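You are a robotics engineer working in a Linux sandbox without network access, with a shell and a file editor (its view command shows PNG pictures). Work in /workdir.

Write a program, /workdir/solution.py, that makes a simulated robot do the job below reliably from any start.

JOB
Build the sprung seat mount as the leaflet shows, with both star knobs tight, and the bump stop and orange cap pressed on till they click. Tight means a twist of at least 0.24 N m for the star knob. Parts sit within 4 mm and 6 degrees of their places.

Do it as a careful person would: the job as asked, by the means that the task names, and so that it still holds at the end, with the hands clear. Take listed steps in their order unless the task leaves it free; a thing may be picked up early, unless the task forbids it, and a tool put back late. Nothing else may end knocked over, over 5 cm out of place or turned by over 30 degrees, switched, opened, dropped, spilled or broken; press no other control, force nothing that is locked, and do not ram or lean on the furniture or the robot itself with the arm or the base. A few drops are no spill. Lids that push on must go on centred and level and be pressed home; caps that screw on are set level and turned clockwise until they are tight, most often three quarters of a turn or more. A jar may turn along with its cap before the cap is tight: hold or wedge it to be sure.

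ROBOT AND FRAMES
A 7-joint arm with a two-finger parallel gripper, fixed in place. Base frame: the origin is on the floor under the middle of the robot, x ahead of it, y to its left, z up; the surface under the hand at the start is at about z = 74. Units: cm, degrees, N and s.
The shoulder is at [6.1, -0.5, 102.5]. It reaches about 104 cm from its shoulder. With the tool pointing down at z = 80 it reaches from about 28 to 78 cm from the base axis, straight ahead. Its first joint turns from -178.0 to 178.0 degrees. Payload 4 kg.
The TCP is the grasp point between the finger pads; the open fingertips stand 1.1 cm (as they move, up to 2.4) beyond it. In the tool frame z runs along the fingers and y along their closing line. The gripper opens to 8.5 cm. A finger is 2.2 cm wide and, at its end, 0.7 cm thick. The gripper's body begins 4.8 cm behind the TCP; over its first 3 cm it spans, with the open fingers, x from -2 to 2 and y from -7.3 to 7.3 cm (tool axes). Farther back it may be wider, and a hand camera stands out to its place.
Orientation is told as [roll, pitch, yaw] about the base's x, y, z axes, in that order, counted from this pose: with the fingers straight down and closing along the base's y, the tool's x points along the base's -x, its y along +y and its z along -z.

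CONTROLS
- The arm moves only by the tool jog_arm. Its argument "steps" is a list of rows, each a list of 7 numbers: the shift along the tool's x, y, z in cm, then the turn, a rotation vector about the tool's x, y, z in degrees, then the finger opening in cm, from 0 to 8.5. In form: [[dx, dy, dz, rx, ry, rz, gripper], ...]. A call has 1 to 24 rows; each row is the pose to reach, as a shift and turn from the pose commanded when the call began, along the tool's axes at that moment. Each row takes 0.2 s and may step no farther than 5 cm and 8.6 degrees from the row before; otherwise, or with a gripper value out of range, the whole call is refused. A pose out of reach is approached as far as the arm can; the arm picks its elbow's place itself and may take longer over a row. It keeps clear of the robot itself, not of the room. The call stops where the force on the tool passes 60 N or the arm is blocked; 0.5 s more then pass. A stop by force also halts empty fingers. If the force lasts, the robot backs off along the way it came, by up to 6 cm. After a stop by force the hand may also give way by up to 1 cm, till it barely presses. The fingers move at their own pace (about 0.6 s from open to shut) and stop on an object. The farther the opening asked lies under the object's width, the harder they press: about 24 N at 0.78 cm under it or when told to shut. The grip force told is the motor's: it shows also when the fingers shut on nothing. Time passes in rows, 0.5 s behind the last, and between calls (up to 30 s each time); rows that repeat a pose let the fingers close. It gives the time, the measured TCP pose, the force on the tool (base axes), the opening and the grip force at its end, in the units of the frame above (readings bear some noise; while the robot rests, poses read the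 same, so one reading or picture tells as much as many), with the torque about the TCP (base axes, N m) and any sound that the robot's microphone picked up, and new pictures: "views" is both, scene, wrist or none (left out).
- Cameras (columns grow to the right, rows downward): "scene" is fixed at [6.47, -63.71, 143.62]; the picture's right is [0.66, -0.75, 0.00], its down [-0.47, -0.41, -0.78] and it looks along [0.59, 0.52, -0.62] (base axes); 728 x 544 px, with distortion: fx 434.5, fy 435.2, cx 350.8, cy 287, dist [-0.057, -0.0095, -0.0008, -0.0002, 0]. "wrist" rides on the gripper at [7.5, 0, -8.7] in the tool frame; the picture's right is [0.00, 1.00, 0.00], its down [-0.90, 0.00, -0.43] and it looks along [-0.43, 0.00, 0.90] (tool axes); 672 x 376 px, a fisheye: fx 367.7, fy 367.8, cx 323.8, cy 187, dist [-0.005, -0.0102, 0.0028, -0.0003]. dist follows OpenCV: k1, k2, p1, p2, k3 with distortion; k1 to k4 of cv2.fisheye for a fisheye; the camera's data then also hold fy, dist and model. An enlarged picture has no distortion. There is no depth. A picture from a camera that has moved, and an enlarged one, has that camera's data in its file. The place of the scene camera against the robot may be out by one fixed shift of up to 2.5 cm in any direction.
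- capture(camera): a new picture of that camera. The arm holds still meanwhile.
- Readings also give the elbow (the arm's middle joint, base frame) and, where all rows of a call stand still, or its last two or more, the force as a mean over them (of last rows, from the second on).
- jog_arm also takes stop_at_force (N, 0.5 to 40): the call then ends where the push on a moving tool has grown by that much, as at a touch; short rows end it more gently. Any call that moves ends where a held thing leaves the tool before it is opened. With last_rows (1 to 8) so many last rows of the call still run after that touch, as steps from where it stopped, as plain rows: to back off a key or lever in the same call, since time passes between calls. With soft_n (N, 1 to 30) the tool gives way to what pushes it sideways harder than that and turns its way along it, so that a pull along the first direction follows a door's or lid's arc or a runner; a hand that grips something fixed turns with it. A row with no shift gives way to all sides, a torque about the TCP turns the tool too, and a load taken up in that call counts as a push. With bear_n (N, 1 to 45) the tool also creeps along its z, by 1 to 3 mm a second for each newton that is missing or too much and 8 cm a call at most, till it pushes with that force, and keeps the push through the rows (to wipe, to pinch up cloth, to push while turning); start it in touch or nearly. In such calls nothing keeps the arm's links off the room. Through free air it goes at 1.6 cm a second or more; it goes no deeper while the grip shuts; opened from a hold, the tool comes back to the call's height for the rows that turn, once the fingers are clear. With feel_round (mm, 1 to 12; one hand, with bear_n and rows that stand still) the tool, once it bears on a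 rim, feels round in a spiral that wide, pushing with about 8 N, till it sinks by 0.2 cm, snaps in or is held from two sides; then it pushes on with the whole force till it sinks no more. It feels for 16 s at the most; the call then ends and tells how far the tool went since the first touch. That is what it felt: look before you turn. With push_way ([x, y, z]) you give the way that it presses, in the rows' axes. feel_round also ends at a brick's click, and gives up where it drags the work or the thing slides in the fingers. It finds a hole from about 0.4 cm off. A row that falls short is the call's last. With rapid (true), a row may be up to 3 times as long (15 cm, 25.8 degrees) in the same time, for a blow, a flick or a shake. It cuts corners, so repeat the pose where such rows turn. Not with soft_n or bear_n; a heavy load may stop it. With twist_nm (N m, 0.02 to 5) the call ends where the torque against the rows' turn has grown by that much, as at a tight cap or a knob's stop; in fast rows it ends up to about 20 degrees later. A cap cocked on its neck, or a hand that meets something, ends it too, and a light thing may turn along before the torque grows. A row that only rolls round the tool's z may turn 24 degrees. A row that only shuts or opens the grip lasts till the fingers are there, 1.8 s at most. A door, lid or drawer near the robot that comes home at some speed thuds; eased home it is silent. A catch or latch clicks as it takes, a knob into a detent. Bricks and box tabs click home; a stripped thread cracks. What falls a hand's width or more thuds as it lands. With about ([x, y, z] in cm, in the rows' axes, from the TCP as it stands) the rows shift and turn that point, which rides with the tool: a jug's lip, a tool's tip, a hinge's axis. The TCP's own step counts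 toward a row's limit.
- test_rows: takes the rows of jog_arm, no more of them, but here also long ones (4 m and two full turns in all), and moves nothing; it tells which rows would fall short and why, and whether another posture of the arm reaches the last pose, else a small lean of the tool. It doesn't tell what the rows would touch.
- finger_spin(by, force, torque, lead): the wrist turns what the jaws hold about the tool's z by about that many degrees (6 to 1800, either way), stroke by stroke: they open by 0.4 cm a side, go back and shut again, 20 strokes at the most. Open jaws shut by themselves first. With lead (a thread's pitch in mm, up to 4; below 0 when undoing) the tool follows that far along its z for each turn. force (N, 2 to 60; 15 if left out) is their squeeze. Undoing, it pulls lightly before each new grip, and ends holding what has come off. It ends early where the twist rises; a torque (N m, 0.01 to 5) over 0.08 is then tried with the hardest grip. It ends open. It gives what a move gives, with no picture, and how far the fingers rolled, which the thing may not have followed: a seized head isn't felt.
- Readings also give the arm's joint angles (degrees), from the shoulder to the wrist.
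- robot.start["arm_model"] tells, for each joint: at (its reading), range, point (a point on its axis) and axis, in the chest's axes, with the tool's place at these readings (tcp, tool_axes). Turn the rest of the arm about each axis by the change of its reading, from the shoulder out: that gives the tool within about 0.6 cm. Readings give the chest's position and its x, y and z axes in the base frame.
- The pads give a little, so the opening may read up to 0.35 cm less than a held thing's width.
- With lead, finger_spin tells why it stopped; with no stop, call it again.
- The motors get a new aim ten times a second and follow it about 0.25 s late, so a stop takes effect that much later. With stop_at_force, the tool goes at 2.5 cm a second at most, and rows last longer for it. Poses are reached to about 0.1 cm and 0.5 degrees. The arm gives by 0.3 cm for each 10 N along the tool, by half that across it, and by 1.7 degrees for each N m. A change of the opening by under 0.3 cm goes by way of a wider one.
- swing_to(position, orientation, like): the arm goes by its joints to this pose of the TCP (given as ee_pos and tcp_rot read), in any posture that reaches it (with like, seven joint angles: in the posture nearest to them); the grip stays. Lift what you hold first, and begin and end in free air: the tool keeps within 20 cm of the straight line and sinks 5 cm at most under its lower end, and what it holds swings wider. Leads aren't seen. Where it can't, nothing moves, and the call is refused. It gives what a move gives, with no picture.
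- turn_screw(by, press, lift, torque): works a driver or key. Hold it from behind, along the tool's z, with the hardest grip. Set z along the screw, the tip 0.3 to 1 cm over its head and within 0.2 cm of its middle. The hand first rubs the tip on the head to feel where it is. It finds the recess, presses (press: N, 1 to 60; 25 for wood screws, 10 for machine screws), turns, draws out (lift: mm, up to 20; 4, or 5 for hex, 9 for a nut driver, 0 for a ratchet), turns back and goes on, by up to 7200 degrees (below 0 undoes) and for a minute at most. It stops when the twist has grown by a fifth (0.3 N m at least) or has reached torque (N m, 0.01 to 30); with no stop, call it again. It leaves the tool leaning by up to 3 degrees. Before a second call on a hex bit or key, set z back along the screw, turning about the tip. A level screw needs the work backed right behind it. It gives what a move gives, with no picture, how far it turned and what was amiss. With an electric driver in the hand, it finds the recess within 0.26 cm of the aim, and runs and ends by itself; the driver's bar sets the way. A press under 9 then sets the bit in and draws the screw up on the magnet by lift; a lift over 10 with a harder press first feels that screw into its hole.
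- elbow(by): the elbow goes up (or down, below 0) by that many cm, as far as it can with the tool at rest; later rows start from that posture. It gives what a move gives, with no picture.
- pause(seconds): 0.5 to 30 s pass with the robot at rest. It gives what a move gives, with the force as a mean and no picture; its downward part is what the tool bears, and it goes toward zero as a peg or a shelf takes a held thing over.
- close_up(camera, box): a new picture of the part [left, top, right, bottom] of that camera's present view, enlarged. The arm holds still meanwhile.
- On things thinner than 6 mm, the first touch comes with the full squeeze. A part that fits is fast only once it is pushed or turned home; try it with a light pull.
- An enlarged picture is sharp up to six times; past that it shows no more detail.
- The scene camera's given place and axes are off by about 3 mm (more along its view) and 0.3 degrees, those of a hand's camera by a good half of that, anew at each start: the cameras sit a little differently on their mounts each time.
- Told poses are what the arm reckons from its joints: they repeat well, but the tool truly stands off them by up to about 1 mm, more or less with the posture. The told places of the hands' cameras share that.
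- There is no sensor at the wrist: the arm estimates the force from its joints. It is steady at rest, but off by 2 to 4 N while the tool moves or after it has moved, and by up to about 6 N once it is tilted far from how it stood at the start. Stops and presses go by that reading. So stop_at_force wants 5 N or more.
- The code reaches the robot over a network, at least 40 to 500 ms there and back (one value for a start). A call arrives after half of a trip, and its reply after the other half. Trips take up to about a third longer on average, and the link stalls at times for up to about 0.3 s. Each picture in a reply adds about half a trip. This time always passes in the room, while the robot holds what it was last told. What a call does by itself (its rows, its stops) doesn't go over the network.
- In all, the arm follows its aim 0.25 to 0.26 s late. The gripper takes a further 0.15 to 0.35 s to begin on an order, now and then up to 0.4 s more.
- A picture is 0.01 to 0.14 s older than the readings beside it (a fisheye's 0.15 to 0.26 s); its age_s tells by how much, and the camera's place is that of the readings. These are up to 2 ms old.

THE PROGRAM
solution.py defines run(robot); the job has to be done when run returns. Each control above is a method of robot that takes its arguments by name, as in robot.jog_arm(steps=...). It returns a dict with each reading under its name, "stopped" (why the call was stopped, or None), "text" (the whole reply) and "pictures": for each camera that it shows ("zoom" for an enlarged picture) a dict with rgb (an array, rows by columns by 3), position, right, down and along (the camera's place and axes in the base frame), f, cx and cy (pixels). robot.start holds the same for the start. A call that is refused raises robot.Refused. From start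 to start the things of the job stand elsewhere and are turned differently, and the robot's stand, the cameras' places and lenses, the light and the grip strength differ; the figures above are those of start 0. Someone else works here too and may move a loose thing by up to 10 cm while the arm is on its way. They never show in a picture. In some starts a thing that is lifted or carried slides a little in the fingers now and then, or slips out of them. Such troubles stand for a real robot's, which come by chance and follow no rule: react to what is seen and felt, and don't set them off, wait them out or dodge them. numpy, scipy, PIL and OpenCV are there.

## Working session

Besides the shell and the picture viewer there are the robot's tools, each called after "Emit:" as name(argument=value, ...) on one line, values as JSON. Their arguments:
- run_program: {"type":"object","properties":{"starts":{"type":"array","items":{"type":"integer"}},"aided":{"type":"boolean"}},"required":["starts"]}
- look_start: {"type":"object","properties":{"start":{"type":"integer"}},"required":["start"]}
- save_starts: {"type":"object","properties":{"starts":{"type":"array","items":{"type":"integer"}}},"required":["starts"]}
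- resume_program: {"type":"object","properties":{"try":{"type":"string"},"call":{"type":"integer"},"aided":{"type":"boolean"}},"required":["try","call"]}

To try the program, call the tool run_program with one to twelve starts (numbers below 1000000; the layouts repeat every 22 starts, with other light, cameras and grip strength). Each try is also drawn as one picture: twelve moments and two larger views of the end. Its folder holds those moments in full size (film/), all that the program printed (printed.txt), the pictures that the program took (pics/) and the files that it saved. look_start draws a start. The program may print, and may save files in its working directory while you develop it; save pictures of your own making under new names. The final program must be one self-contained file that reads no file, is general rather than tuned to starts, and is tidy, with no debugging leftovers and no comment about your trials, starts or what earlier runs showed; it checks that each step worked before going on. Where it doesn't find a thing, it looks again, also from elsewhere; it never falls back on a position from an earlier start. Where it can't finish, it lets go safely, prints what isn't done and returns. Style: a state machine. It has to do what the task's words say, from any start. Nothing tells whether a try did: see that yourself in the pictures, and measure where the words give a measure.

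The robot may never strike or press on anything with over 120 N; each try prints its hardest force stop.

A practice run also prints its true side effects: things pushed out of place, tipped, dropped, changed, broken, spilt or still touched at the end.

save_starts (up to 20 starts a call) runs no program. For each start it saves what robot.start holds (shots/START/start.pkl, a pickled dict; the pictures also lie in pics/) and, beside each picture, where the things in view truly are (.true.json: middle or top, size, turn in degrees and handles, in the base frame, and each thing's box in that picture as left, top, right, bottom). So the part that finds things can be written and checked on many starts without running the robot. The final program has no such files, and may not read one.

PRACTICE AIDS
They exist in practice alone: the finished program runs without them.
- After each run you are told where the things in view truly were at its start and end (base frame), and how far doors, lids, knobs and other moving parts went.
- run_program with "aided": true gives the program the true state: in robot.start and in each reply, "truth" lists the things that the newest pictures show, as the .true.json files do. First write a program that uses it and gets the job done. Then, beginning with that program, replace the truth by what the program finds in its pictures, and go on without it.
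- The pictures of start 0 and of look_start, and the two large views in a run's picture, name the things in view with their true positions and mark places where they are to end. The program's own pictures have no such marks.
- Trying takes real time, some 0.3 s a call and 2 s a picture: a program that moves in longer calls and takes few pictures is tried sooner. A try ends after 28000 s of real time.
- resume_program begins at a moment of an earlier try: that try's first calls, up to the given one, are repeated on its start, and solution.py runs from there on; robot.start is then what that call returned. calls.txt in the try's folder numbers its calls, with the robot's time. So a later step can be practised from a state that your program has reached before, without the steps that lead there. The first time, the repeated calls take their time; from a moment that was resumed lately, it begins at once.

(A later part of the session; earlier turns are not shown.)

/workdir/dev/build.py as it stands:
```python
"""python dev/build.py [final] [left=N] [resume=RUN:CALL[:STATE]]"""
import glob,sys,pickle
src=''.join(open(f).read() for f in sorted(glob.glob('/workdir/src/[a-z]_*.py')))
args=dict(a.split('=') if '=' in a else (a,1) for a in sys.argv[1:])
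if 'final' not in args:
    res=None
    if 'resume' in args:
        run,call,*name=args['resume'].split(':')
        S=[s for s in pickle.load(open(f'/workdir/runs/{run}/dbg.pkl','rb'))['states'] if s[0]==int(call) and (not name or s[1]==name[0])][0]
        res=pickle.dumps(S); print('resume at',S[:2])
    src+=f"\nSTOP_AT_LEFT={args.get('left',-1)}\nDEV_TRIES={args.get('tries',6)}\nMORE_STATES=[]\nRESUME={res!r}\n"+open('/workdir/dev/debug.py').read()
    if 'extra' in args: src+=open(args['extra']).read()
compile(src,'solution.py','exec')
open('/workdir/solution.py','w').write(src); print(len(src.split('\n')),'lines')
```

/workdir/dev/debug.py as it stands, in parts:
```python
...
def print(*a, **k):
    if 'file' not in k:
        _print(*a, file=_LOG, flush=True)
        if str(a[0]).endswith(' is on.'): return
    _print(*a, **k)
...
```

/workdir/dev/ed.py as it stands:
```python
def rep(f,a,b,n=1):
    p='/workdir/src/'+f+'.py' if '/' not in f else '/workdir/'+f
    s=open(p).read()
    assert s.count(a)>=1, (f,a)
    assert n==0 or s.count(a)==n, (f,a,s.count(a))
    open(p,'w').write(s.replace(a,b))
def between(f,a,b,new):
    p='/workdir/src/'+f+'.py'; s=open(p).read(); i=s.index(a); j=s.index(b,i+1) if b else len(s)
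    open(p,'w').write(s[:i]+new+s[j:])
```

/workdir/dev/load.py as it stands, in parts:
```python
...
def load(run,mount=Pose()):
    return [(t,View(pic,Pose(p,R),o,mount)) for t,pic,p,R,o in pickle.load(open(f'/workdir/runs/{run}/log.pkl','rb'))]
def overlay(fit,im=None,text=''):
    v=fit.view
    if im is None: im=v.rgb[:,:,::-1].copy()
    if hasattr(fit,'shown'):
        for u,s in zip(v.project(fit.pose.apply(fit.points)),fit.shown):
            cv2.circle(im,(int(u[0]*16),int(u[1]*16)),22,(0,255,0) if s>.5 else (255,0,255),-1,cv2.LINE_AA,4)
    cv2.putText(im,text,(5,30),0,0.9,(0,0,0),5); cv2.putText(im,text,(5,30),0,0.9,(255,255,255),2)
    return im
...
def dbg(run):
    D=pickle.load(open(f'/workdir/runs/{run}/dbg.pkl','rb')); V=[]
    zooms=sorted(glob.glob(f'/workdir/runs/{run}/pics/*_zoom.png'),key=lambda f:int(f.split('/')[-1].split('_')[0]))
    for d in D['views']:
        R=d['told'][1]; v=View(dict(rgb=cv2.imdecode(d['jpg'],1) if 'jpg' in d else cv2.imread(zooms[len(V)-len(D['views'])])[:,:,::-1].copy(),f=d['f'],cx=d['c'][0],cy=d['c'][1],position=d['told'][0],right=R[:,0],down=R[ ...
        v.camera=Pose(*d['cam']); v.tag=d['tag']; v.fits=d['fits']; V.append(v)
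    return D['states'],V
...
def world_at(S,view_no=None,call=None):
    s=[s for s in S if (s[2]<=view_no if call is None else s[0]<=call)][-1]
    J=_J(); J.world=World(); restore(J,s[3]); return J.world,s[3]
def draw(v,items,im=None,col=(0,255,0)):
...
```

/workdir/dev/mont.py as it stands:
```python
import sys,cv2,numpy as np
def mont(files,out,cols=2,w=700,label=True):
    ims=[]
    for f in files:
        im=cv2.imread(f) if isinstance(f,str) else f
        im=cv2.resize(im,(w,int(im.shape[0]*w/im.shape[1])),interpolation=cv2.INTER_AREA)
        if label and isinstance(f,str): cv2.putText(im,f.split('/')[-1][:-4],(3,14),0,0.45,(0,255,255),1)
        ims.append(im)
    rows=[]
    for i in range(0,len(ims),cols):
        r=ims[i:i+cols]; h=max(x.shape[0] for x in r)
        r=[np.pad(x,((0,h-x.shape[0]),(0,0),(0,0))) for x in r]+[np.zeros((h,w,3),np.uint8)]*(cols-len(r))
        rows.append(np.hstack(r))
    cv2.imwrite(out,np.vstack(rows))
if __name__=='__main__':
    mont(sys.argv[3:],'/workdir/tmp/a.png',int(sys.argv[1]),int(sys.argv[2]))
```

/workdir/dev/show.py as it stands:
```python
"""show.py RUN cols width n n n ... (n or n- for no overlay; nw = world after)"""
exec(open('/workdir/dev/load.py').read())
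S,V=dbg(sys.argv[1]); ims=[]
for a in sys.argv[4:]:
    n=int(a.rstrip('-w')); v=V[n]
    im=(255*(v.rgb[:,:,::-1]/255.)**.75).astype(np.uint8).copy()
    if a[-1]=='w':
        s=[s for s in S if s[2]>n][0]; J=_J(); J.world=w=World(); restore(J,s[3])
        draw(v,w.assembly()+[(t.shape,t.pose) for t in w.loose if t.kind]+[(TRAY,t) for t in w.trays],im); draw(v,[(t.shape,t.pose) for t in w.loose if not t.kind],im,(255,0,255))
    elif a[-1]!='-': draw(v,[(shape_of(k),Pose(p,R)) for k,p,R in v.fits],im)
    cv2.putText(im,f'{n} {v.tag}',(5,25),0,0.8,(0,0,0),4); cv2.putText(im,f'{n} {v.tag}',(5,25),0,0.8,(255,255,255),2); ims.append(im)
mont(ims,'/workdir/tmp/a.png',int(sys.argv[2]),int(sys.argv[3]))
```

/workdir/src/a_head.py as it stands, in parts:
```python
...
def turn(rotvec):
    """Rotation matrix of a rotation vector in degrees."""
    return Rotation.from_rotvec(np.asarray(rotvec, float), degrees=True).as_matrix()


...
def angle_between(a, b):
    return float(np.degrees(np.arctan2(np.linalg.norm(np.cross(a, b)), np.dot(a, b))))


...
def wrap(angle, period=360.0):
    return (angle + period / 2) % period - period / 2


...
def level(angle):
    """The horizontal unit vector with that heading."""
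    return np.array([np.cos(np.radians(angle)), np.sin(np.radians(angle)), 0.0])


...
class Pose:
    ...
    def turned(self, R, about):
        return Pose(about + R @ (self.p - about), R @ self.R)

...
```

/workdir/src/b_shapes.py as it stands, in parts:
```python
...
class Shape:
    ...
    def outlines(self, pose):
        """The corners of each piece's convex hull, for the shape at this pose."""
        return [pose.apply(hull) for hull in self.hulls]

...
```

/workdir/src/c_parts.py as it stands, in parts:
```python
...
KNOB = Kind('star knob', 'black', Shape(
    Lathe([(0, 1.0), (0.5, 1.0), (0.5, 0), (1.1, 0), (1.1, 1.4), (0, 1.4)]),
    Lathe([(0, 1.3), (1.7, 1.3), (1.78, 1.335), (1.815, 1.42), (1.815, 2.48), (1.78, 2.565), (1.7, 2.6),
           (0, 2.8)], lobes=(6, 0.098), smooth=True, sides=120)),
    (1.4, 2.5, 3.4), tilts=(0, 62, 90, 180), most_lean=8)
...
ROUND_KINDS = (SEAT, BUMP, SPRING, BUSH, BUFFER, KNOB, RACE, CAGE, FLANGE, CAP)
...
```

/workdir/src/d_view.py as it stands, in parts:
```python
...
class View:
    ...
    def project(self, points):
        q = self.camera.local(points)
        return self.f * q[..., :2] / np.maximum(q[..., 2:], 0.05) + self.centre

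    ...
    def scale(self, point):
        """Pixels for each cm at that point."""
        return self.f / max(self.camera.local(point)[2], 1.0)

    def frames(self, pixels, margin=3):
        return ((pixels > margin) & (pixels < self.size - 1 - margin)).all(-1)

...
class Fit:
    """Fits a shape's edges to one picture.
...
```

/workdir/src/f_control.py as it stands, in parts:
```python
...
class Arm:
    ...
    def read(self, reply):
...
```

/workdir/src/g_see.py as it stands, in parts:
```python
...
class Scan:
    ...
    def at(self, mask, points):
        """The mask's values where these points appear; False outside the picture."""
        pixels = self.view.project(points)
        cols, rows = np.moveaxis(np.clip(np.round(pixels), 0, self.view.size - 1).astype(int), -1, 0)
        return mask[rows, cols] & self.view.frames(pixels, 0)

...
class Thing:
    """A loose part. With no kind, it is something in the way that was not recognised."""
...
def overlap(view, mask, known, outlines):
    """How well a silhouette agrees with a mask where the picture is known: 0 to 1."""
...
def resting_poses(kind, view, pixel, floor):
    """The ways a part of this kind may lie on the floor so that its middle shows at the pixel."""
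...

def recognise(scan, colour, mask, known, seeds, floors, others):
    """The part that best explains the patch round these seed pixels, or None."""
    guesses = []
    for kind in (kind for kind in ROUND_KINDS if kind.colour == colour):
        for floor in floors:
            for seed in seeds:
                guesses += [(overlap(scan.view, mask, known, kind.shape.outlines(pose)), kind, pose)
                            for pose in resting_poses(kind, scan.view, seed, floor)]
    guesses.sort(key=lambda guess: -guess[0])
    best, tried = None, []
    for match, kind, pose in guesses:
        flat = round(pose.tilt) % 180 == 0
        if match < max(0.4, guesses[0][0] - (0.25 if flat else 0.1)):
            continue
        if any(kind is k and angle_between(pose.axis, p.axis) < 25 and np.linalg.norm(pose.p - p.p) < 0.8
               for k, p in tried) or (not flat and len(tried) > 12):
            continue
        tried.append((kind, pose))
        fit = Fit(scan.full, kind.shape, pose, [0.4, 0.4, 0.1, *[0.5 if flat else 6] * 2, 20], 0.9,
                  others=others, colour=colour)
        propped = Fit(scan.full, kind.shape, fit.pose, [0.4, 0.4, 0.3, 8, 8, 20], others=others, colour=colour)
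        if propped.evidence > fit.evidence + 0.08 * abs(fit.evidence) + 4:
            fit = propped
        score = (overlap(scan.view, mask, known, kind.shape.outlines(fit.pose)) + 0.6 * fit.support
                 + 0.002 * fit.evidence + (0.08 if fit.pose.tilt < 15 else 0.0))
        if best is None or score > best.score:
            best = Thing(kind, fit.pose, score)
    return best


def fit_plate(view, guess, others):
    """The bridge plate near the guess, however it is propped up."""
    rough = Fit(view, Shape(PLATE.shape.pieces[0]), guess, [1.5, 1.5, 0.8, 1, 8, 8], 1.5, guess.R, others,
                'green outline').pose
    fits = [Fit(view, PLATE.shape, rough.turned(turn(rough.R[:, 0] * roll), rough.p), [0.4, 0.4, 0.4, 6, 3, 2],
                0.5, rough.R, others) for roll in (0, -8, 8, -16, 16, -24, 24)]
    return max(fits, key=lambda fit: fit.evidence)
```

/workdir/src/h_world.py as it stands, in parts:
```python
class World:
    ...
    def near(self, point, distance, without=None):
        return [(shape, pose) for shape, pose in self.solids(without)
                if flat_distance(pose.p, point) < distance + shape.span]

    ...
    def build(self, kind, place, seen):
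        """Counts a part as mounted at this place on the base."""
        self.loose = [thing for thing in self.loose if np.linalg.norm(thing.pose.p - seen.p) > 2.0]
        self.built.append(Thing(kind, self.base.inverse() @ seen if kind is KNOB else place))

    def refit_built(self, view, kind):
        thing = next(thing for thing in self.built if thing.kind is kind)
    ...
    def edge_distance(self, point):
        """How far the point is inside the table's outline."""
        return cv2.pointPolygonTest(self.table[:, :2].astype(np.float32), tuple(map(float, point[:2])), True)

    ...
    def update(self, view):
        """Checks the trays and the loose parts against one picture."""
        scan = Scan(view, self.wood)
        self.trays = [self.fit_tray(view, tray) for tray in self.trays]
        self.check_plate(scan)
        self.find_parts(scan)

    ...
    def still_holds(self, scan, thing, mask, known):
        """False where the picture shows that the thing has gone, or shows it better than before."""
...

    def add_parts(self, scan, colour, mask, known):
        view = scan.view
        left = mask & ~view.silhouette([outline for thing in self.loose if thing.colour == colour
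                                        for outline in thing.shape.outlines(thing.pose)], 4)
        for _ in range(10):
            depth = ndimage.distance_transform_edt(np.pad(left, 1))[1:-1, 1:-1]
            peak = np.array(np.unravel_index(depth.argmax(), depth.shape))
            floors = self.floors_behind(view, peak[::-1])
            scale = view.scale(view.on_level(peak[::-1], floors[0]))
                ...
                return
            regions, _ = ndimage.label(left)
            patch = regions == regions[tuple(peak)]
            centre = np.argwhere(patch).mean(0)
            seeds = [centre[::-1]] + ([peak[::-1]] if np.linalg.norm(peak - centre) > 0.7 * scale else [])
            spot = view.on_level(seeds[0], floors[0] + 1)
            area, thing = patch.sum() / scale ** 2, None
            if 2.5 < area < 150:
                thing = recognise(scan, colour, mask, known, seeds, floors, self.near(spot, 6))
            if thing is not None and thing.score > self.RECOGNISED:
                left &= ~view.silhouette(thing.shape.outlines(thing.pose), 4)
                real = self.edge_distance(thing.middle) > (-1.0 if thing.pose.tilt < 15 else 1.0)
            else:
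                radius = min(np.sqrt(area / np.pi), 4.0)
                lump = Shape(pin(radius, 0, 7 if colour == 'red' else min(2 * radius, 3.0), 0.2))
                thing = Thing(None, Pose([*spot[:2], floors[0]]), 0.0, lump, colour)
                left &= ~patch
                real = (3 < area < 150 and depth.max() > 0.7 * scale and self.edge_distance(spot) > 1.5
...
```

```bash
cd /workdir && sed -n 331,600p src/k_job.py; cat dev/debug.py
```

```text
    def set_down(self):
        """Stands the part on a free spot, to be picked up again in a better way."""
        arm, world, load = self.arm, self.world, self.arm.load
        shun = [(self.plate_start, 13.0)] * (self.plate_start is not None) + [(world.base.p, 15.0)]
        tool = plan_set_down(world, load, arm.opening, arm.aim, shun)
        if tool is None:
            return self.give_up
        self.travel(tool)
        if arm.feel_to(tool.raised(0.5), force=8, hold=2):
            arm.true_up(tool.raised(0.5))
            self.sink(0.6, 0.2, 6)
        world.loose.append(Thing(load.kind, arm.part, 2.0))
        arm.let_go(arm.opening + 1.5)
        self.rise()
        return self.choose

    # ---- states: mounting

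    def carry(self):
        """Brings the part up beside its pin, where one picture shows both, and measures them."""
        arm, world, step = self.arm, self.world, self.step
        load = arm.load
        plan = plan_mounting(world, load, self.place(step.z), arm.opening, arm.aim)
        if plan is None or lean_in_hand(Pose(), load.pose) > load.kind.most_lean + 4:
            return self.set_down
        self.spin, self.short = plan
        tool = tool_for(load, self.place(step.mouth + 1.0), self.spin)
        self.travel(tool.shifted(-unit(tool.R[:, 0] * [1, 1, 0]) * (min(load.shape.radius, 4.2) + 1.3)))
        before = world.base
        if not self.check_base(arm.look_at(world.base.apply(BASE.points), 2.0), 0.15) and not self.base_found:
            self.base_found = self.find_base_again()
            return self.carry_again if self.base_found else self.set_down
        if flat_distance(before.apply([step.x, 0, 0]), self.place(0).p) > 1.0:
            return self.carry_again
        tops = [[x, 0, step.mouth] for x in ((POST_X, -POST_X) if load.kind is PLATE else (step.x,))]
        view = self.measure_load(world.base.apply(tops))
        if view is None:
            return self.set_down
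        if step.mouth > POST_TOP:
            world.refit_built(view, PLATE)
        return self.insert

    def carry_again(self):
        self.step.tries += 1
        return self.carry if self.step.tries <= self.MOST_TRIES else self.give_up

    def tool_at(self, z):
        """The tool pose that has the load on its pin with its underside at height z."""
        place = self.place(z)
        if self.step.mouth > POST_TOP:
            plate = next(thing for thing in self.world.built if thing.kind is PLATE)
            spindle = (self.world.base @ plate.pose).apply(UP * SPINDLE_TOP)
            place = Pose([*spindle[:2], place.p[2]], place.R)
        return tool_for(self.arm.load, place, self.spin)

    def lower_to(self, z, step, force=9):
        """Lowers the load to height z. True if it got there."""
        return self.sink(self.height() - z, step, force)

    def insert(self):
        """Threads the part on its pin."""
        arm, step = self.arm, self.step
        near = self.tool_at(step.mouth + 0.5)
        arm.line(self.above(near), free=True)
        if not arm.feel_to(near, hold=2):
            return self.back_out
        arm.true_up(near)
        arm.sounds = ''
        if step.kind in FASTENED:
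            self.lower_to(step.z, 0.2, 7)
            return self.screw_on if step.kind is KNOB else self.press_on
        if not self.lower_to(step.mouth - 0.7, 0.2):
            arm.feel_round(10)
            if self.height() > step.mouth - 0.4:
                return self.back_out
        goal = step.z + self.short
        if not self.lower_to(goal + 0.4, 1.0) and self.height() > goal + 0.5:
            arm.feel_round(10)
        self.lower_to(goal - 0.1, 0.2, 7)
        return self.release

    def back_out(self):
        self.step.misses += 1
        self.arm.feel_to(self.arm.aim.raised(2.0), force=20)
        self.rise()
        return self.carry_again

    def press_on(self):
        """Presses a bump stop or cap on with the part still in the fingers."""
        arm = self.arm
        arm.press(20)
        arm.ease_off()
        if not arm.clicked:
            arm.feel_round(28)
        return self.release if arm.clicked or self.height() < self.step.mouth - 0.35 else self.back_out

    def release(self):
        arm = self.arm
        arm.let_go(arm.opening + 1.2)
        self.rise()
        return self.press_home if self.step.kind in (BUMP, CAP) and not arm.clicked else self.verify

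    def press_home(self):
        """Presses on the top of the part with the closed fingertips."""
        arm, step = self.arm, self.step
        top = self.place(step.z + step.kind.shape.height).p
        tool = plan_pressing(self.world, top + UP * fingertip(0), arm.aim)
        arm.grip = 0.0
        self.travel(tool)
        arm.sounds = ''
        if arm.feel_to(tool.raised(1.3), hold=2):
            arm.true_up(tool.raised(1.3))
            arm.feel_to(tool.raised(-0.3), 0.2, 8)
            arm.press(40)
        arm.ease_off()
        self.rise()
        return self.verify

    def screw_on(self):
        """Turns the knob on to its thread while holding it, and tries it with a light pull."""
        arm = self.arm
        if self.step.misses > 1:
            arm.feel_round(8)
        start, centre = arm.aim, arm.part.p
        sweep = min(arm.joints[6] + 135, 270)
        for angles in np.array_split(np.arange(8, sweep, 8), 2):
            sunk = arm.aim.p[2] - start.p[2]
            arm.follow([start.turned(turn_z(-angle), centre).raised(sunk) for angle in angles], bear_n=6)
        low = arm.pose.p[2]
        arm.line(arm.aim.raised(0.75), hold=2, step=0.25)
        if arm.pose.p[2] > low + 0.3:
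            return self.back_out
        arm.line(arm.aim.raised(-0.5), hold=1)
        arm.let_go(5.4)
        return self.tighten

    def tighten(self):
        """Spins the knob down until it stalls twice running, at well over the twist that is asked for."""
        arm, world, step = self.arm, self.world, self.step
        arm.grip = 5.4
        self.rise()
        over = self.place(POST_TOP + 6).p
        self.travel(Pose(over, tool_axes(azimuth(over), (0, 0), 0)))
        self.check_base(arm.look_at(world.base.apply(BASE.points), 2.0), 0.15)
        fit, there = self.see_part()
        if not there:
            return self.verify
        tool = Pose([*self.place(POST_TOP).p[:2], fit.pose.p[2] + 1.15 + fingertip(3.4)], arm.aim.R)
        arm.feel_to(tool, force=8, hold=2)
        arm.true_up(tool)
        step.stalls = 0
        for _ in range(8):
            arm.call('finger_spin', by=120 if step.stalls else 1800, lead=1.5, torque=self.FULL_TWIST)
            arm.grip = min(arm.opening, FULL_OPENING)
            slipped_at = re.search(r'about ([\d.]+) N m', arm.stopped or '')
            stalled = 'torque asked' in (arm.stopped or '') or (slipped_at and float(slipped_at[1]) > self.TIGHT)
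            step.stalls = step.stalls + 1 if stalled else 0
            if step.stalls == 2 or (arm.stopped and not stalled):
                break
        arm.set_grip(5.8)
        self.rise()
        return self.verify

    # ---- states: checking

    def see_part(self):
        """The fit of the present step's part on its pin, and whether it is there at all."""
        world, step = self.world, self.step
        place = self.place(step.z)
        view = self.arm.look_at(place.apply(step.kind.shape.points), 1.5)
        fit = fit_on_pin(view, step.kind, place, world.assembly())
        share = colour_share(view, world.wood, step.kind, fit.pose, world.assembly())
        return fit, fit.agreement > 0.5 and share > 0.4

    def verify(self):
        """Checks that the part sits at its place."""
        arm, world, step = self.arm, self.world, self.step
        arm.grip, self.eyes = FULL_OPENING, []
        arm.line(arm.aim.raised(max(0.0, self.place(step.z).p[2] + 12 - arm.aim.p[2])), hold=3, free=True)
        for attempt in range(3):
            if attempt:
                self.look(self.place(step.z).p, 22.0)
            fit, there = self.see_part()
            too_high = world.base.local(fit.pose.p)[2] > step.z + (0.3 if step.kind in FASTENED else 0.45)
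            if there and not too_high:
                break
        if not there:
            self.last_seen = self.place(0).p
            return self.choose
        if too_high or (step.kind is KNOB and step.stalls < 2):
            step.tries += 2
            if step.tries > self.MOST_TRIES:
                return self.give_up
            if step.kind in FASTENED:
                return self.tighten if step.kind is KNOB else self.press_home
            self.thing = Thing(step.kind, fit.pose, 2.0)
            world.loose.append(self.thing)
            self.grasp = plan_grasp(world, self.thing, arm.aim)
            return self.approach if self.grasp else self.give_up
        world.build(step.kind, Pose([step.x, 0.0, step.z]), fit.pose)
        print(f'The {step.kind.name} is on.')
        self.steps.pop(0)
        self.last_seen = None
        return self.choose

    def after_loss(self):
        """Finds out where a part went that slipped out of the fingers."""
        arm, world = self.arm, self.world
        self.last_seen = np.r_[arm.pose.p[:2], TABLE]
        arm.set_grip(arm.opening + 2.0)
        self.rise()
        arm.call('pause', seconds=2.0)
        if flat_distance(self.last_seen, self.place(0).p) < 2.0 and self.thing.kind is self.step.kind:
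            return self.verify
        self.eyes = []
        self.look(self.last_seen, 34.0)
        return self.choose

    def get_free(self):
        """Backs off upward after a blocked move and sorts the arm's posture out."""
        arm = self.arm
        arm.aim = arm.pose
        arm.line(self.above(arm.aim).raised(2.0))
        if self.mishaps % 2:
            arm.call('elbow', by=15)
        else:
            self.reset_posture(0)
        if self.world.base is None:
            return self.survey
        return self.carry_again if arm.load is not None else self.choose

    def inspect(self):
        """Takes the hand well clear of the finished mount."""
        self.arm.grip = FULL_OPENING
        self.arm.line(self.above(self.arm.aim).raised(4.0), hold=2)
        print('The seat mount is built.')

    def give_up(self):
        """Lets go of what is held as gently as it can, and tells what is left."""
        arm = self.arm
        try:
            if arm.load is not None:
                spots = free_spots(self.world, arm.load.shape.radius)
                if spots:
                    self.travel(arm.aim.shifted((spots[0] - arm.part.p) * [1, 1, 0]))
                arm.feel_to(arm.aim.raised(TABLE - lowest(arm.aim, arm.opening, arm.load)), force=7)
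                arm.let_go(arm.opening + 1.5)
            self.rise()
        except (Lost, Blocked, self.robot.Refused):
            arm.load = None
        print('Not done:', ', '.join(step.kind.name for step in self.steps))


def run(robot):
    Job(robot).run()


# ============================== DEV ONLY
import resource, pickle, time, traceback, functools
np.set_printoptions(precision=2, suppress=True, linewidth=200)
_LOG = open('log.txt', 'w'); _VIEWS = []; _JOB = [None]; _CALLS = [0]
def L(*a): print(*a, file=_LOG, flush=True)
_STD = ('t','ee_pos','tcp_rot','contact_force','wrist_torque','opening','grasp_force','joint angles','elbow','chest position','chest axes','mean force',"joints allow a turn about the tool's z of")
_read = Arm.read
def _rd(self, reply):
    _read(self, reply)
    extra = [l[:200] if 'by as much as was asked' not in l else 'touch' for l in reply.get('text','').split('\n') if l.split(':')[0] not in _STD and 'truth' not in l and l.strip()]
    import sys
    f = sys._getframe(1); names = []
    while f is not None and len(names) < 4:
        if f.f_code.co_name not in ('follow', 'line', 'run', 'w', '_rd', 'call'): names.append(f.f_code.co_name)
        f = f.f_back
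    L(f"   #{_CALLS[0]} t{reply['t']:.0f} {'<'.join(names[:2])} p{self.pose.p} F{np.round(self.force,1)} op{self.opening} g{self.squeeze:.0f} q3 {self.joints[2]:.0f} q7 {self.joints[6]:.0f}", *extra if _CALLS[0] else [])
    if reply['stopped'] and not any(k in reply['stopped'] for k in ('by as much as was asked', 'the twist at the wrist')): print(f"#{_CALLS[0]} STOP", reply['stopped'][:110])
Arm.read = _rd
_pic = Arm.picture
def _picture(self, *a):
    v = _pic(self, *a); v.tag = f"#{_CALLS[0]} {_JOB[0].cur}"; v.fits = []; v.no = len(_VIEWS)
    _VIEWS.append(dict(tag=v.tag, call=_CALLS[0], f=v.f, c=v.centre, told=(v.told.p, v.told.R), cam=(v.camera.p, v.camera.R), tool=(v.tool.p, v.tool.R), opening=v.opening, carried=[(_kind(s), p.p, p.R) for s, p in v.carried], fits=v.fits)); L(f'   picture {v.no} {v.tag} f{v.f:.0f}'); return v
Arm.picture = _picture
def _kind(shape):
    return next((k.name for k in ROUND_KINDS + (PLATE,) if k.shape is shape), 'base' if shape is BASE else 'other')
def _wrapfit(name):
    fn = globals()[name]
    def g(*a, **k):
        r = fn(*a, **k)
        if isinstance(r, Fit):
            J = _JOB[0]; ref = r.view.tool if name == 'fit_load' else J.world.base
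            L(f'   {name} {_kind(r.shape)} at{ref.local(r.pose.p)} axis{r.pose.axis @ ref.R} sup {r.support:.2f} agr {r.agreement:.2f} seen {r.seen:.2f} ev {r.evidence:.0f}')
            r.view.fits.append((_kind(r.shape), r.pose.p, r.pose.R))
        else: L(f'   {name}', r if not isinstance(r, tuple) else [x if not isinstance(x, Pose) else (x.p, rotvec(x.R)) for x in r])
        return r
    globals()[name] = g
for _n in ('fit_load', 'fit_on_pin', 'colour_share', 'calibrate', 'plan_mounting'): _wrapfit(_n)
_fb = World.fit_base
def _fit_base(self, *a):
    r = _fb(self, *a); L(f'   fit_base {r.pose.p} {heading(r.pose.R[:,0]):.2f} sup {r.support:.2f} framed {r.framed:.2f} seen {r.seen:.2f} ev {r.evidence:.0f}'); return r
World.fit_base = _fit_base
def _th(t): return f"{t.kind.name if t.kind else '?' + t.colour} {np.round(t.middle,1)} t{t.pose.tilt:.0f} s{t.score:.2f} d{t.detail:.0f}"
_pg = plan_grasp
def plan_grasp(world, thing, *a):
    g = _pg(world, thing, *a)
    L('   plan_grasp', _th(thing), '->', g and f'{tool_coordinates(g.tool)} op {g.opening:.1f} w {g.width} cost {g.cost:.2f}'); return g
def _state(J):
    w = J.world; P = lambda p: None if p is None else (p.p, p.R)
    return dict(wood=w.wood, table=w.table, leaflet=P(w.leaflet), base=P(w.base), trays=[P(t) for t in w.trays], snags=list(w.snags),
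        loose=[(t.kind and t.kind.name, P(t.pose), t.score, t.colour, t.detail, t.shape.radius, t.shape.height) for t in w.loose], built=[(t.kind.name, P(t.pose)) for t in w.built],
        mount=P(J.arm.mount), load=J.arm.load and (J.arm.load.kind.name, P(J.arm.load.pose)), left=len(J.steps), aim=P(J.arm.aim), grip=J.arm.grip, plate_start=J.plate_start,
        thing=J.thing and (J.thing.kind.name, P(J.thing.pose)), spin=J.spin, short=J.short)
_STATES = []
def _wrapstate(name):
    fn = getattr(Job, name)
    @functools.wraps(fn)
    def w(self):
        self.cur = name; t0 = time.process_time(); before = list(self.world.loose)
        L(f'== {name} #{_CALLS[0]} {self.steps[0].kind.name if self.steps else ""} try {self.steps[0].tries if self.steps else 0}')
        _STATES.append((_CALLS[0], name, len(_VIEWS), _state(self)))
        if name in ('search', 'make_room', 'nudge', 'snagged', 'set_down', 'carry_again', 'back_out', 'press_home', 'get_free') or name == 'survey' and self.surveys: print(f'#{_CALLS[0]} {name} {self.steps[0].kind.name}', flush=True)
        if name == 'choose': _dump()
        if self.steps and self.steps[0].tries > DEV_TRIES: print('DEV ABORT', self.steps[0].kind.name); return None
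        if _CALLS[0] > 2500 or len(self.steps) <= STOP_AT_LEFT and name == 'choose': return None
        try: return fn(self)
        finally:
            for t in before:
                if t not in self.world.loose: L('   -', _th(t))
            for t in self.world.loose:
                if t not in before: L('   +', _th(t))
            L(f'   cpu {time.process_time() - t0:.1f}')
    setattr(Job, name, w)
for _n in [n for n in 'survey calibrate choose search find make_room nudge approach close_on snagged lift set_down carry carry_again insert back_out press_on release press_home screw_on tighten verify after_loss get_free inspect give_up'.split() + MORE_STATES if hasattr(Job, n)]: _wrapstate(_n)
_print = print
def print(*a, **k):
    if 'file' not in k:
        _print(*a, file=_LOG, flush=True)
        if str(a[0]).endswith(' is on.'): return
    _print(*a, **k)
class _Robot:
    def __init__(self, robot): self.r = robot; self.start = robot.start; self.Refused = robot.Refused
    def __getattr__(self, n):
        def c(**k):
            _CALLS[0] += 1; return getattr(self.r, n)(**k)
        return c
def restore(J, S):
    w = J.world; P = lambda p: None if p is None else Pose(*p); K = {k.name: k for k in ROUND_KINDS + (PLATE,)}
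    w.wood, w.table, w.leaflet, w.base, w.trays, w.snags = S['wood'], S['table'], P(S['leaflet']), P(S['base']), [P(t) for t in S['trays']], list(S['snags'])
    w.loose = []
    for n, p, sc, col, det, r, h in S['loose']:
        t = Thing(K[n], P(p), sc) if n else Thing(None, P(p), 0.0, Shape(pin(r, 0, h, .2)), col); t.detail = det; w.loose.append(t)
    w.built = [Thing(K[n], P(p)) for n, p in S['built']]
    if hasattr(J, 'arm'):
        J.arm.mount = P(S['mount']); J.arm.load = S['load'] and Thing(K[S['load'][0]], P(S['load'][1])); J.arm.aim = P(S['aim']); J.arm.grip = S['grip']
        J.steps = J.steps[len(J.steps) - S['left']:]; J.plate_start = S['plate_start']; J.calibrated = True; J.surveys = 1; J.spin = S['spin']; J.short = S['short']
        J.thing = S['thing'] and (w.nearest(K[S['thing'][0]], S['thing'][1][0]) or Thing(K[S['thing'][0]], P(S['thing'][1])))
def run(robot):
    J = _JOB[0] = Job(_Robot(robot)); J.cur = ''; t0 = time.time()
    if RESUME:
        _CALLS[0], name, _, S = pickle.loads(RESUME); restore(J, S); J.survey_, first = J.survey, [getattr(J, name)]
        def once():
            J.survey = J.survey_; return first[0]
        J.survey = once
    try: J.run()
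    except Exception: print(traceback.format_exc()[-900:])
    print(f"calls {_CALLS[0]} pics {len(_VIEWS)} t {J.arm.reply['t']:.0f} real {time.time() - t0:.0f} cpu {time.process_time():.0f} MB {resource.getrusage(resource.RUSAGE_SELF).ru_maxrss // 1024}")
    _dump()
def _dump(): pickle.dump(dict(states=_STATES, views=_VIEWS), open('dbg.pkl', 'wb'))
```

```bash
cd /workdir && python dev/build.py final && grep -n "picture 2[5-9]\|picture 3[0-2]\|bump" runs/025_start14/log.txt | head -40; python dev/show.py 025_start14 3 520 27w 27- 28- 30w 30- 31-
```

```text
2246 lines
37:   + bump stop [45.2 50.9 76. ] t0 s1.36 d8
165:== choose #67 bump stop try 0
167:== find #67 bump stop try 1
172:   plan_grasp bump stop [44.9 50.9 76. ] t0 s1.68 d57 -> [52.6  64.07 76.71  0.09  0.13 95.78] op 5.4 w 3.6 cost 0.01
173:   - bump stop [45.2 50.9 76. ] t0 s1.36 d8
174:   + bump stop [44.9 50.9 76. ] t0 s1.68 d57
176:== approach #70 bump stop try 1
181:== close_on #73 bump stop try 1
185:   - bump stop [44.9 50.9 76. ] t0 s1.68 d57
187:== lift #76 bump stop try 1
191:   fit_load bump stop at[-0.1  -0.    2.84] axis[-0. -0. -1.] sup 0.59 agr 0.89 seen 0.99 ev 111
193:#79 DROP bump stop tilt 51 h 3.5
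197:== after_loss #82 bump stop try 1
202:   picture 25 #87 after_loss f363
207:   + bump stop [51.3  2.1 76.2] t88 s1.30 d11
210:== choose #87 bump stop try 1
212:== find #87 bump stop try 2
214:   picture 26 #89 find f363
216:   picture 27 #90 find f1326
217:   plan_grasp bump stop [51.4  2.  76.3] t90 s1.19 d54 -> [  2.59  45.43  77.06  32.05 -36.09  41.6 ] op 5.4 w 3.6 cost 6.53
220:   - bump stop [51.3  2.1 76.2] t88 s1.30 d11
224:   + bump stop [51.4  2.  76.3] t90 s1.19 d54
227:== approach #90 bump stop try 2
230:   picture 28 #93 approach f1317
232:== choose #93 bump stop try 2
234:== find #93 bump stop try 3
236:   picture 29 #95 find f363
238:   picture 30 #96 find f1335
239:   plan_grasp bump stop [51.3  2.  76.3] t90 s1.22 d54 -> [  2.75  45.54  77.27  35.54 -40.26  41.43] op 5.4 w 3.6 cost 6.55
240:   - bump stop [51.4  2.  76.3] t90 s1.19 d0
241:   + bump stop [51.3  2.  76.3] t90 s1.22 d54
243:== approach #96 bump stop try 3
246:   picture 31 #99 approach f1317
248:== choose #99 bump stop try 3
250:== find #99 bump stop try 4
252:   picture 32 #101 find f363
255:   plan_grasp bump stop [51.3  2.  76.2] t90 s1.19 d54 -> [  2.56  45.4   77.02  32.44 -36.04  41.99] op 5.4 w 3.6 cost 6.57
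256:   - bump stop [51.3  2.  76.3] t90 s1.22 d0
257:   + bump stop [51.3  2.  76.2] t90 s1.19 d54
259:== approach #102 bump stop try 4
```

View /workdir/tmp/a.png

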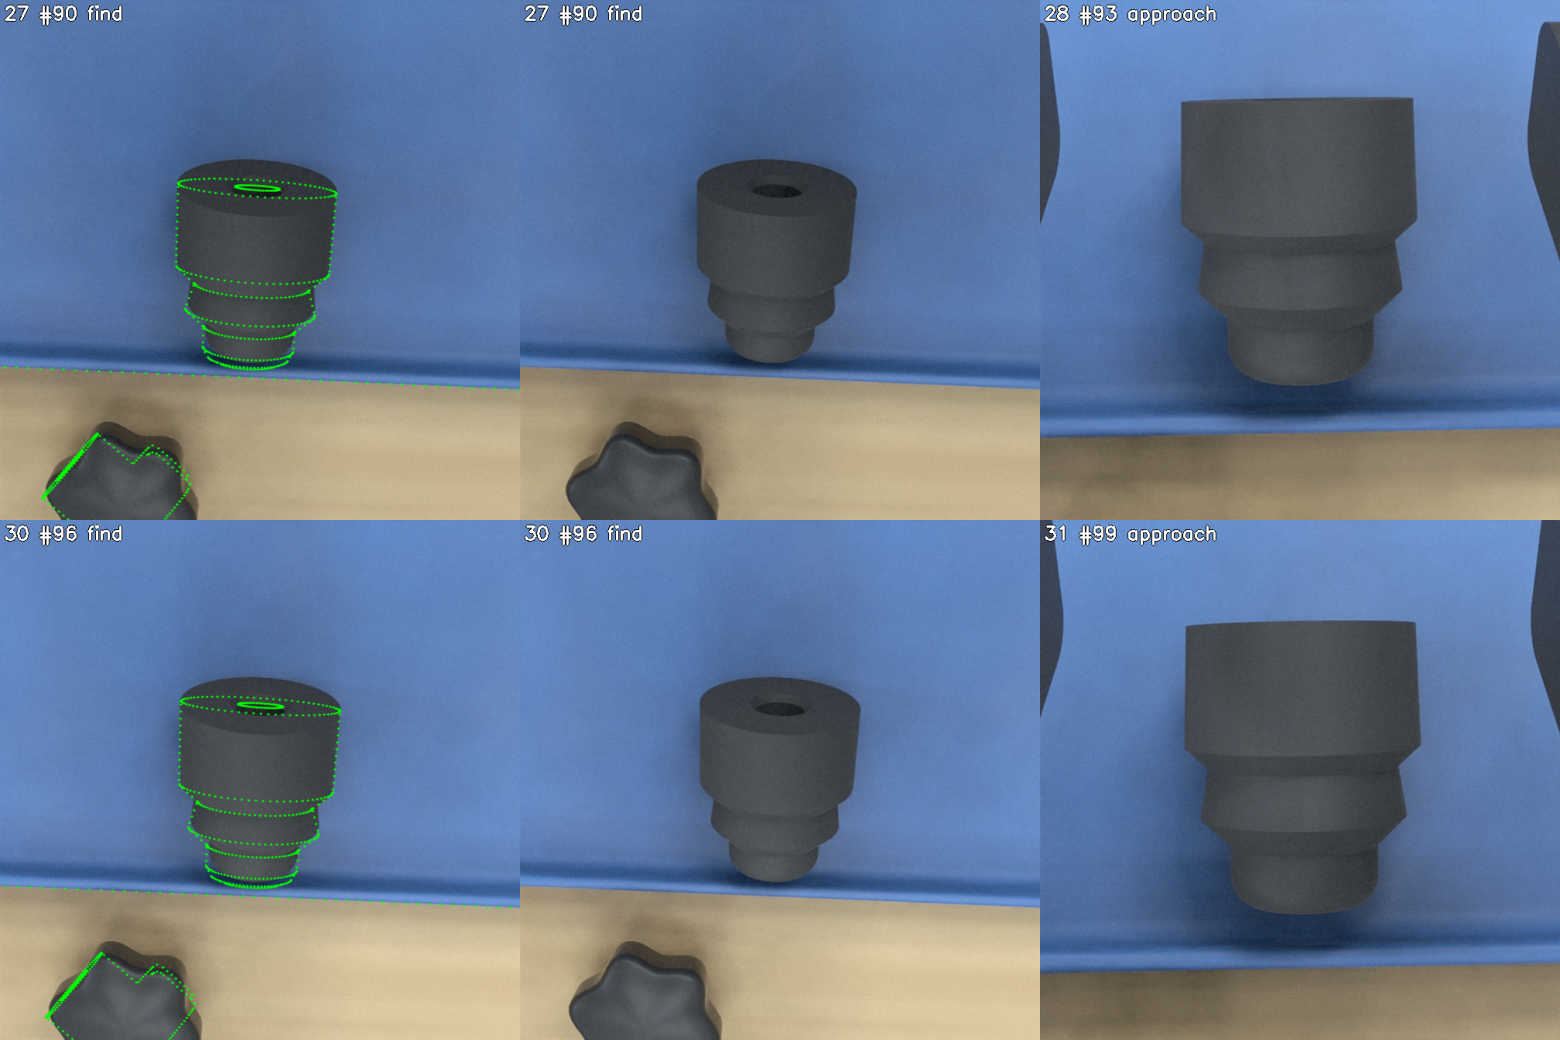

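```bash
cd /workdir && cat > tmp/e1.py <<'EOF'
exec(open('/workdir/dev/ed.py').read())
between('g_see','def recognise(','def fit_plate(','''def recognise(scan, colour, mask, known, seeds, floors, others, earlier):
    """The part that best explains the patch round these seed pixels, or None.

    earlier: things that were there when it was last seen.
    """
    def match(kind, pose):
        return overlap(scan.view, mask, known, kind.shape.outlines(pose))

    def refined(kind, pose, spread, search=0.0):
        return Fit(scan.full, kind.shape, pose, spread, search, others=others, colour=colour)

    def rated(kind, fit):
        return Thing(kind, fit.pose, match(kind, fit.pose) + 0.6 * fit.support + 0.002 * fit.evidence
                     + (0.08 if fit.pose.tilt < 15 else 0.0))

    guesses = [(match(kind, pose), kind, pose) for kind in ROUND_KINDS if kind.colour == colour
               for floor in floors for seed in seeds for pose in resting_poses(kind, scan.view, seed, floor)]
    guesses.sort(key=lambda guess: -guess[0])
    tried = [(thing.kind, thing.pose) for thing in earlier]
    for value, kind, pose in guesses:
        flat = round(pose.tilt) % 180 == 0
        if (value >= max(0.4, guesses[0][0] - (0.25 if flat else 0.1)) and (flat or len(tried) <= 12)
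                and not any(kind is k and abs(pose.tilt - p.tilt) < 8 and angle_between(pose.axis, p.axis) < 25
                            and np.linalg.norm(pose.p - p.p) < 0.8 for k, p in tried)):
            tried.append((kind, pose))
    things = []
    for kind, pose in tried:
        flat = abs(wrap(pose.tilt, 180)) < 1
        fit = refined(kind, pose, [0.4, 0.4, 0.1, *[0.5 if flat else 6] * 2, 20], 0.9)
        propped = refined(kind, fit.pose, [0.4, 0.4, 0.3, 8, 8, 20])
        things.append(rated(kind, propped if propped.evidence > fit.evidence + 0.08 * abs(fit.evidence) + 4 else fit))
    best = max(things, key=lambda thing: thing.score, default=None)
    if best is not None and best.pose.tilt > 15:
        rocked = [best.pose.turned(turn(level(way) * 11), best.middle) for way in range(0, 360, 90)]
        best = max([best] + [rated(best.kind, refined(best.kind, pose, [0.3, 0.3, 0.15, 6, 6, 10], 0.4))
                             for pose in rocked], key=lambda thing: thing.score)
    return best


''')
rep('h_world','''            self.loose = [thing for thing in self.loose
                          if thing.colour != colour or self.still_holds(scan, thing, mask, known)]
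            self.add_parts(scan, colour, mask, known)
''','''            outdated = [thing for thing in self.loose
                        if thing.colour == colour and not self.still_holds(scan, thing, mask, known)]
            self.loose = [thing for thing in self.loose if thing not in outdated]
            self.add_parts(scan, colour, mask, known, outdated)
''')
rep('h_world','def add_parts(self, scan, colour, mask, known):','def add_parts(self, scan, colour, mask, known, outdated):')
rep('h_world','''                thing = recognise(scan, colour, mask, known, seeds, floors, self.near(spot, 6))
''','''                earlier = [old for old in outdated if old.kind and scan.at(patch, old.points).mean() > 0.3]
                thing = recognise(scan, colour, mask, known, seeds, floors, self.near(spot, 6), earlier)
''')
EOF
python tmp/e1.py && cat > tmp/t1.py <<'EOF'
exec(open('/workdir/dev/load.py').read())
run=sys.argv[1]; S,V=dbg(run); ims=[]
for n in map(int,sys.argv[2:]):
    w,_=world_at(S,n); t0=time.process_time()
    for t in w.loose: t.detail=min(t.detail,8)
    w.update(V[n]); print(n,'cpu %.1f'%(time.process_time()-t0),[(t.kind and t.kind.name,np.round(t.middle,1),round(t.pose.tilt),round(t.score,2)) for t in w.loose if V[n].frames(V[n].project(t.middle))])
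    ims.append(draw(V[n],[(t.shape,t.pose) for t in w.loose]))
mont(ims,'/workdir/tmp/a.png',3,520)
EOF
python tmp/t1.py 025_start14 26 27 28 29 30 31
```

```text
26 cpu 2.3 [('star knob', array([45.4, -0.1, 75.9]), 86, 1.31), ('ball cage', array([36.1, 14.1, 74.3]), 0, 1.74), ('rebound buffer', array([63.6,  1.2, 75.1]), 0, 1.56), ('bump stop', array([51.4,  2.1, 75.9]), 104, 1.62), ('star knob', array([ 62.5, -10.1,  75.6]), 42, 1.19)]
27 cpu 2.0 [('bump stop', array([51.5,  2.1, 76.1]), 104, 1.63), ('star knob', array([44.7,  0.1, 75.9]), 86, 1.16)]
28 cpu 1.1 [('bump stop', array([51.4,  2.1, 76.2]), 104, 1.63)]
29 cpu 2.3 [('star knob', array([44.7,  0.2, 75.9]), 86, 1.21), ('ball cage', array([36. , 14.1, 74.3]), 0, 1.74), ('rebound buffer', array([63.5,  1.2, 75.1]), 0, 1.55), ('bump stop', array([51.4,  2.1, 75.9]), 104, 1.62), ('star knob', array([ 62.1, -10.1,  76.1]), 97, 1.14)]
30 cpu 0.9 [('star knob', array([44.7,  0.2, 75.9]), 86, 1.21), ('bump stop', array([51.4,  2.1, 76. ]), 104, 1.65)]
31 cpu 1.0 [('bump stop', array([51.4,  2.1, 76.2]), 104, 1.59)]
```

View /workdir/tmp/a.png

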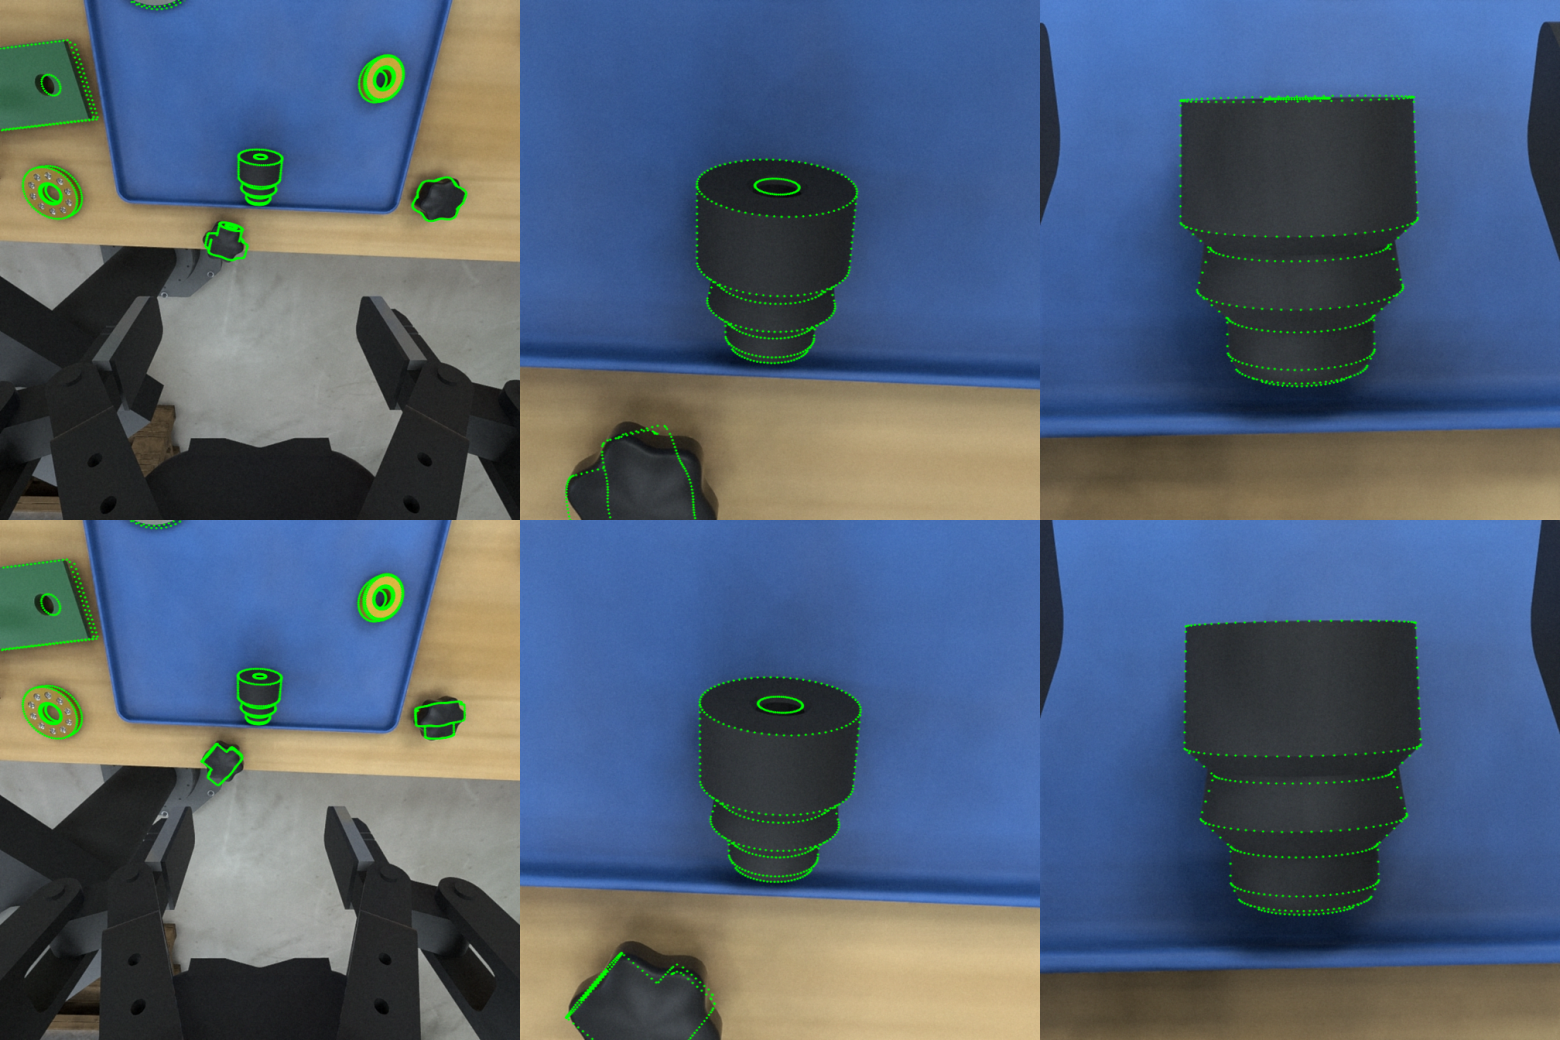

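```bash
cd /workdir && cat > tmp/t2.py <<'EOF'
exec(open('/workdir/dev/load.py').read())
S,V=dbg('025_start14'); ims=[]
_r=recognise
def recognise(scan, colour, mask, known, seeds, floors, others, earlier):
    t=_r(scan, colour, mask, known, seeds, floors, others, earlier)
    if t and t.kind is KNOB:
        print('best',t.middle,t.pose.tilt,t.score,'floors',floors,'edge',w.edge_distance(t.middle))
        for fl in floors:
          for pose in list(resting_poses(KNOB,scan.view,seeds[0],fl))[:3]:
            f=Fit(scan.full,KNOB.shape,pose,[.4,.4,.1,.5,.5,20],.9,others=others,colour=colour)
            print('   ',f.pose.p,'ov0 %.2f ov %.2f sup %.2f agr %.2f ev %.0f'%(overlap(scan.view,mask,known,KNOB.shape.outlines(pose)),overlap(scan.view,mask,known,KNOB.shape.outlines(f.pose)),f.support,f.agreement,f.evidence))
            u=scan.full.project(t.middle).astype(int); im=overlay(f); 
            ims.append(cv2.resize(im[max(u[1]-60,0):u[1]+60,max(u[0]-60,0):u[0]+60],(360,360),interpolation=cv2.INTER_CUBIC))
        m=cv2.resize((mask*150+known*100).astype(np.uint8),tuple(scan.full.size),interpolation=cv2.INTER_NEAREST)
        ims.append(cv2.resize(np.dstack([m]*3)[max(u[1]-60,0):u[1]+60,max(u[0]-60,0):u[0]+60],(360,360)))
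    return t
for n in (26,29):
    w,_=world_at(S,n); w.loose=[t for t in w.loose if t.kind is not KNOB]
    w.update(V[n]); print(V[n].size, V[n].scale(np.array([45,0,76.])))
mont(ims,'/workdir/tmp/a.png',4,360)
print(w.table)
EOF
python tmp/t2.py
```

```text
best [ 62.379 -10.32   75.927] 77.41353748235221 1.129473750536559 floors [74.0] edge 6.086256658263664
    [61.917 -9.846 73.995] ov0 0.69 ov 0.62 sup 0.44 agr 0.44 ev 14
    [ 62.3   -10.166  73.892] ov0 0.68 ov 0.69 sup 0.90 agr 0.90 ev 70
    [ 62.299 -10.165  73.893] ov0 0.69 ov 0.69 sup 0.90 agr 0.90 ev 71
best [44.982  0.063 75.328] 0.0023114769810455666 1.482815058219976 floors [74.0] edge 1.4458567418854982
    [44.982  0.064 73.928] ov0 0.55 ov 0.70 sup 0.95 agr 0.95 ev 66
    [44.981  0.065 73.929] ov0 0.55 ov 0.70 sup 0.95 agr 0.95 ev 64
    [44.982  0.063 73.928] ov0 0.56 ov 0.71 sup 0.95 agr 0.95 ev 64
[672 672] 13.473011222181674
best [ 62.102 -10.116  76.094] 97.10509026289236 1.1395294515296004 floors [74.0] edge 6.041796344360083
    [61.984 -9.878 73.976] ov0 0.70 ov 0.66 sup 0.39 agr 0.39 ev 19
    [ 62.246 -10.138  73.89 ] ov0 0.69 ov 0.69 sup 0.90 agr 0.90 ev 69
    [ 62.244 -10.138  73.891] ov0 0.69 ov 0.69 sup 0.90 agr 0.90 ev 71
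best [44.95   0.083 75.328] 0.004680941292770714 1.4481017343798848 floors [74.0] edge 1.4377618495731017
    [44.95   0.084 73.928] ov0 0.55 ov 0.70 sup 0.91 agr 0.91 ev 58
    [44.949  0.085 73.928] ov0 0.55 ov 0.70 sup 0.90 agr 0.90 ev 58
    [44.95   0.083 73.928] ov0 0.56 ov 0.70 sup 0.92 agr 0.92 ev 58
[672 672] 13.455089269342091
[[-20.5  63.5  74. ]
 [ 47.5  -4.5  74. ]
 [ 71.  -27.   74. ]
 [ 71.5 -27.   74. ]
 [ 79.5 -19.5  74. ]
 [105.    6.   74. ]
 [108.5  13.   74. ]
 [113.   22.5  74. ]
 [113.   23.5  74. ]
 [ 90.5  52.   74. ]
 [ 50.   94.   74. ]
 [ 44.5  99.5  74. ]
 [ 44.   99.5  74. ]
 [ 13.   97.5  74. ]
 [  0.   84.5  74. ]]
```

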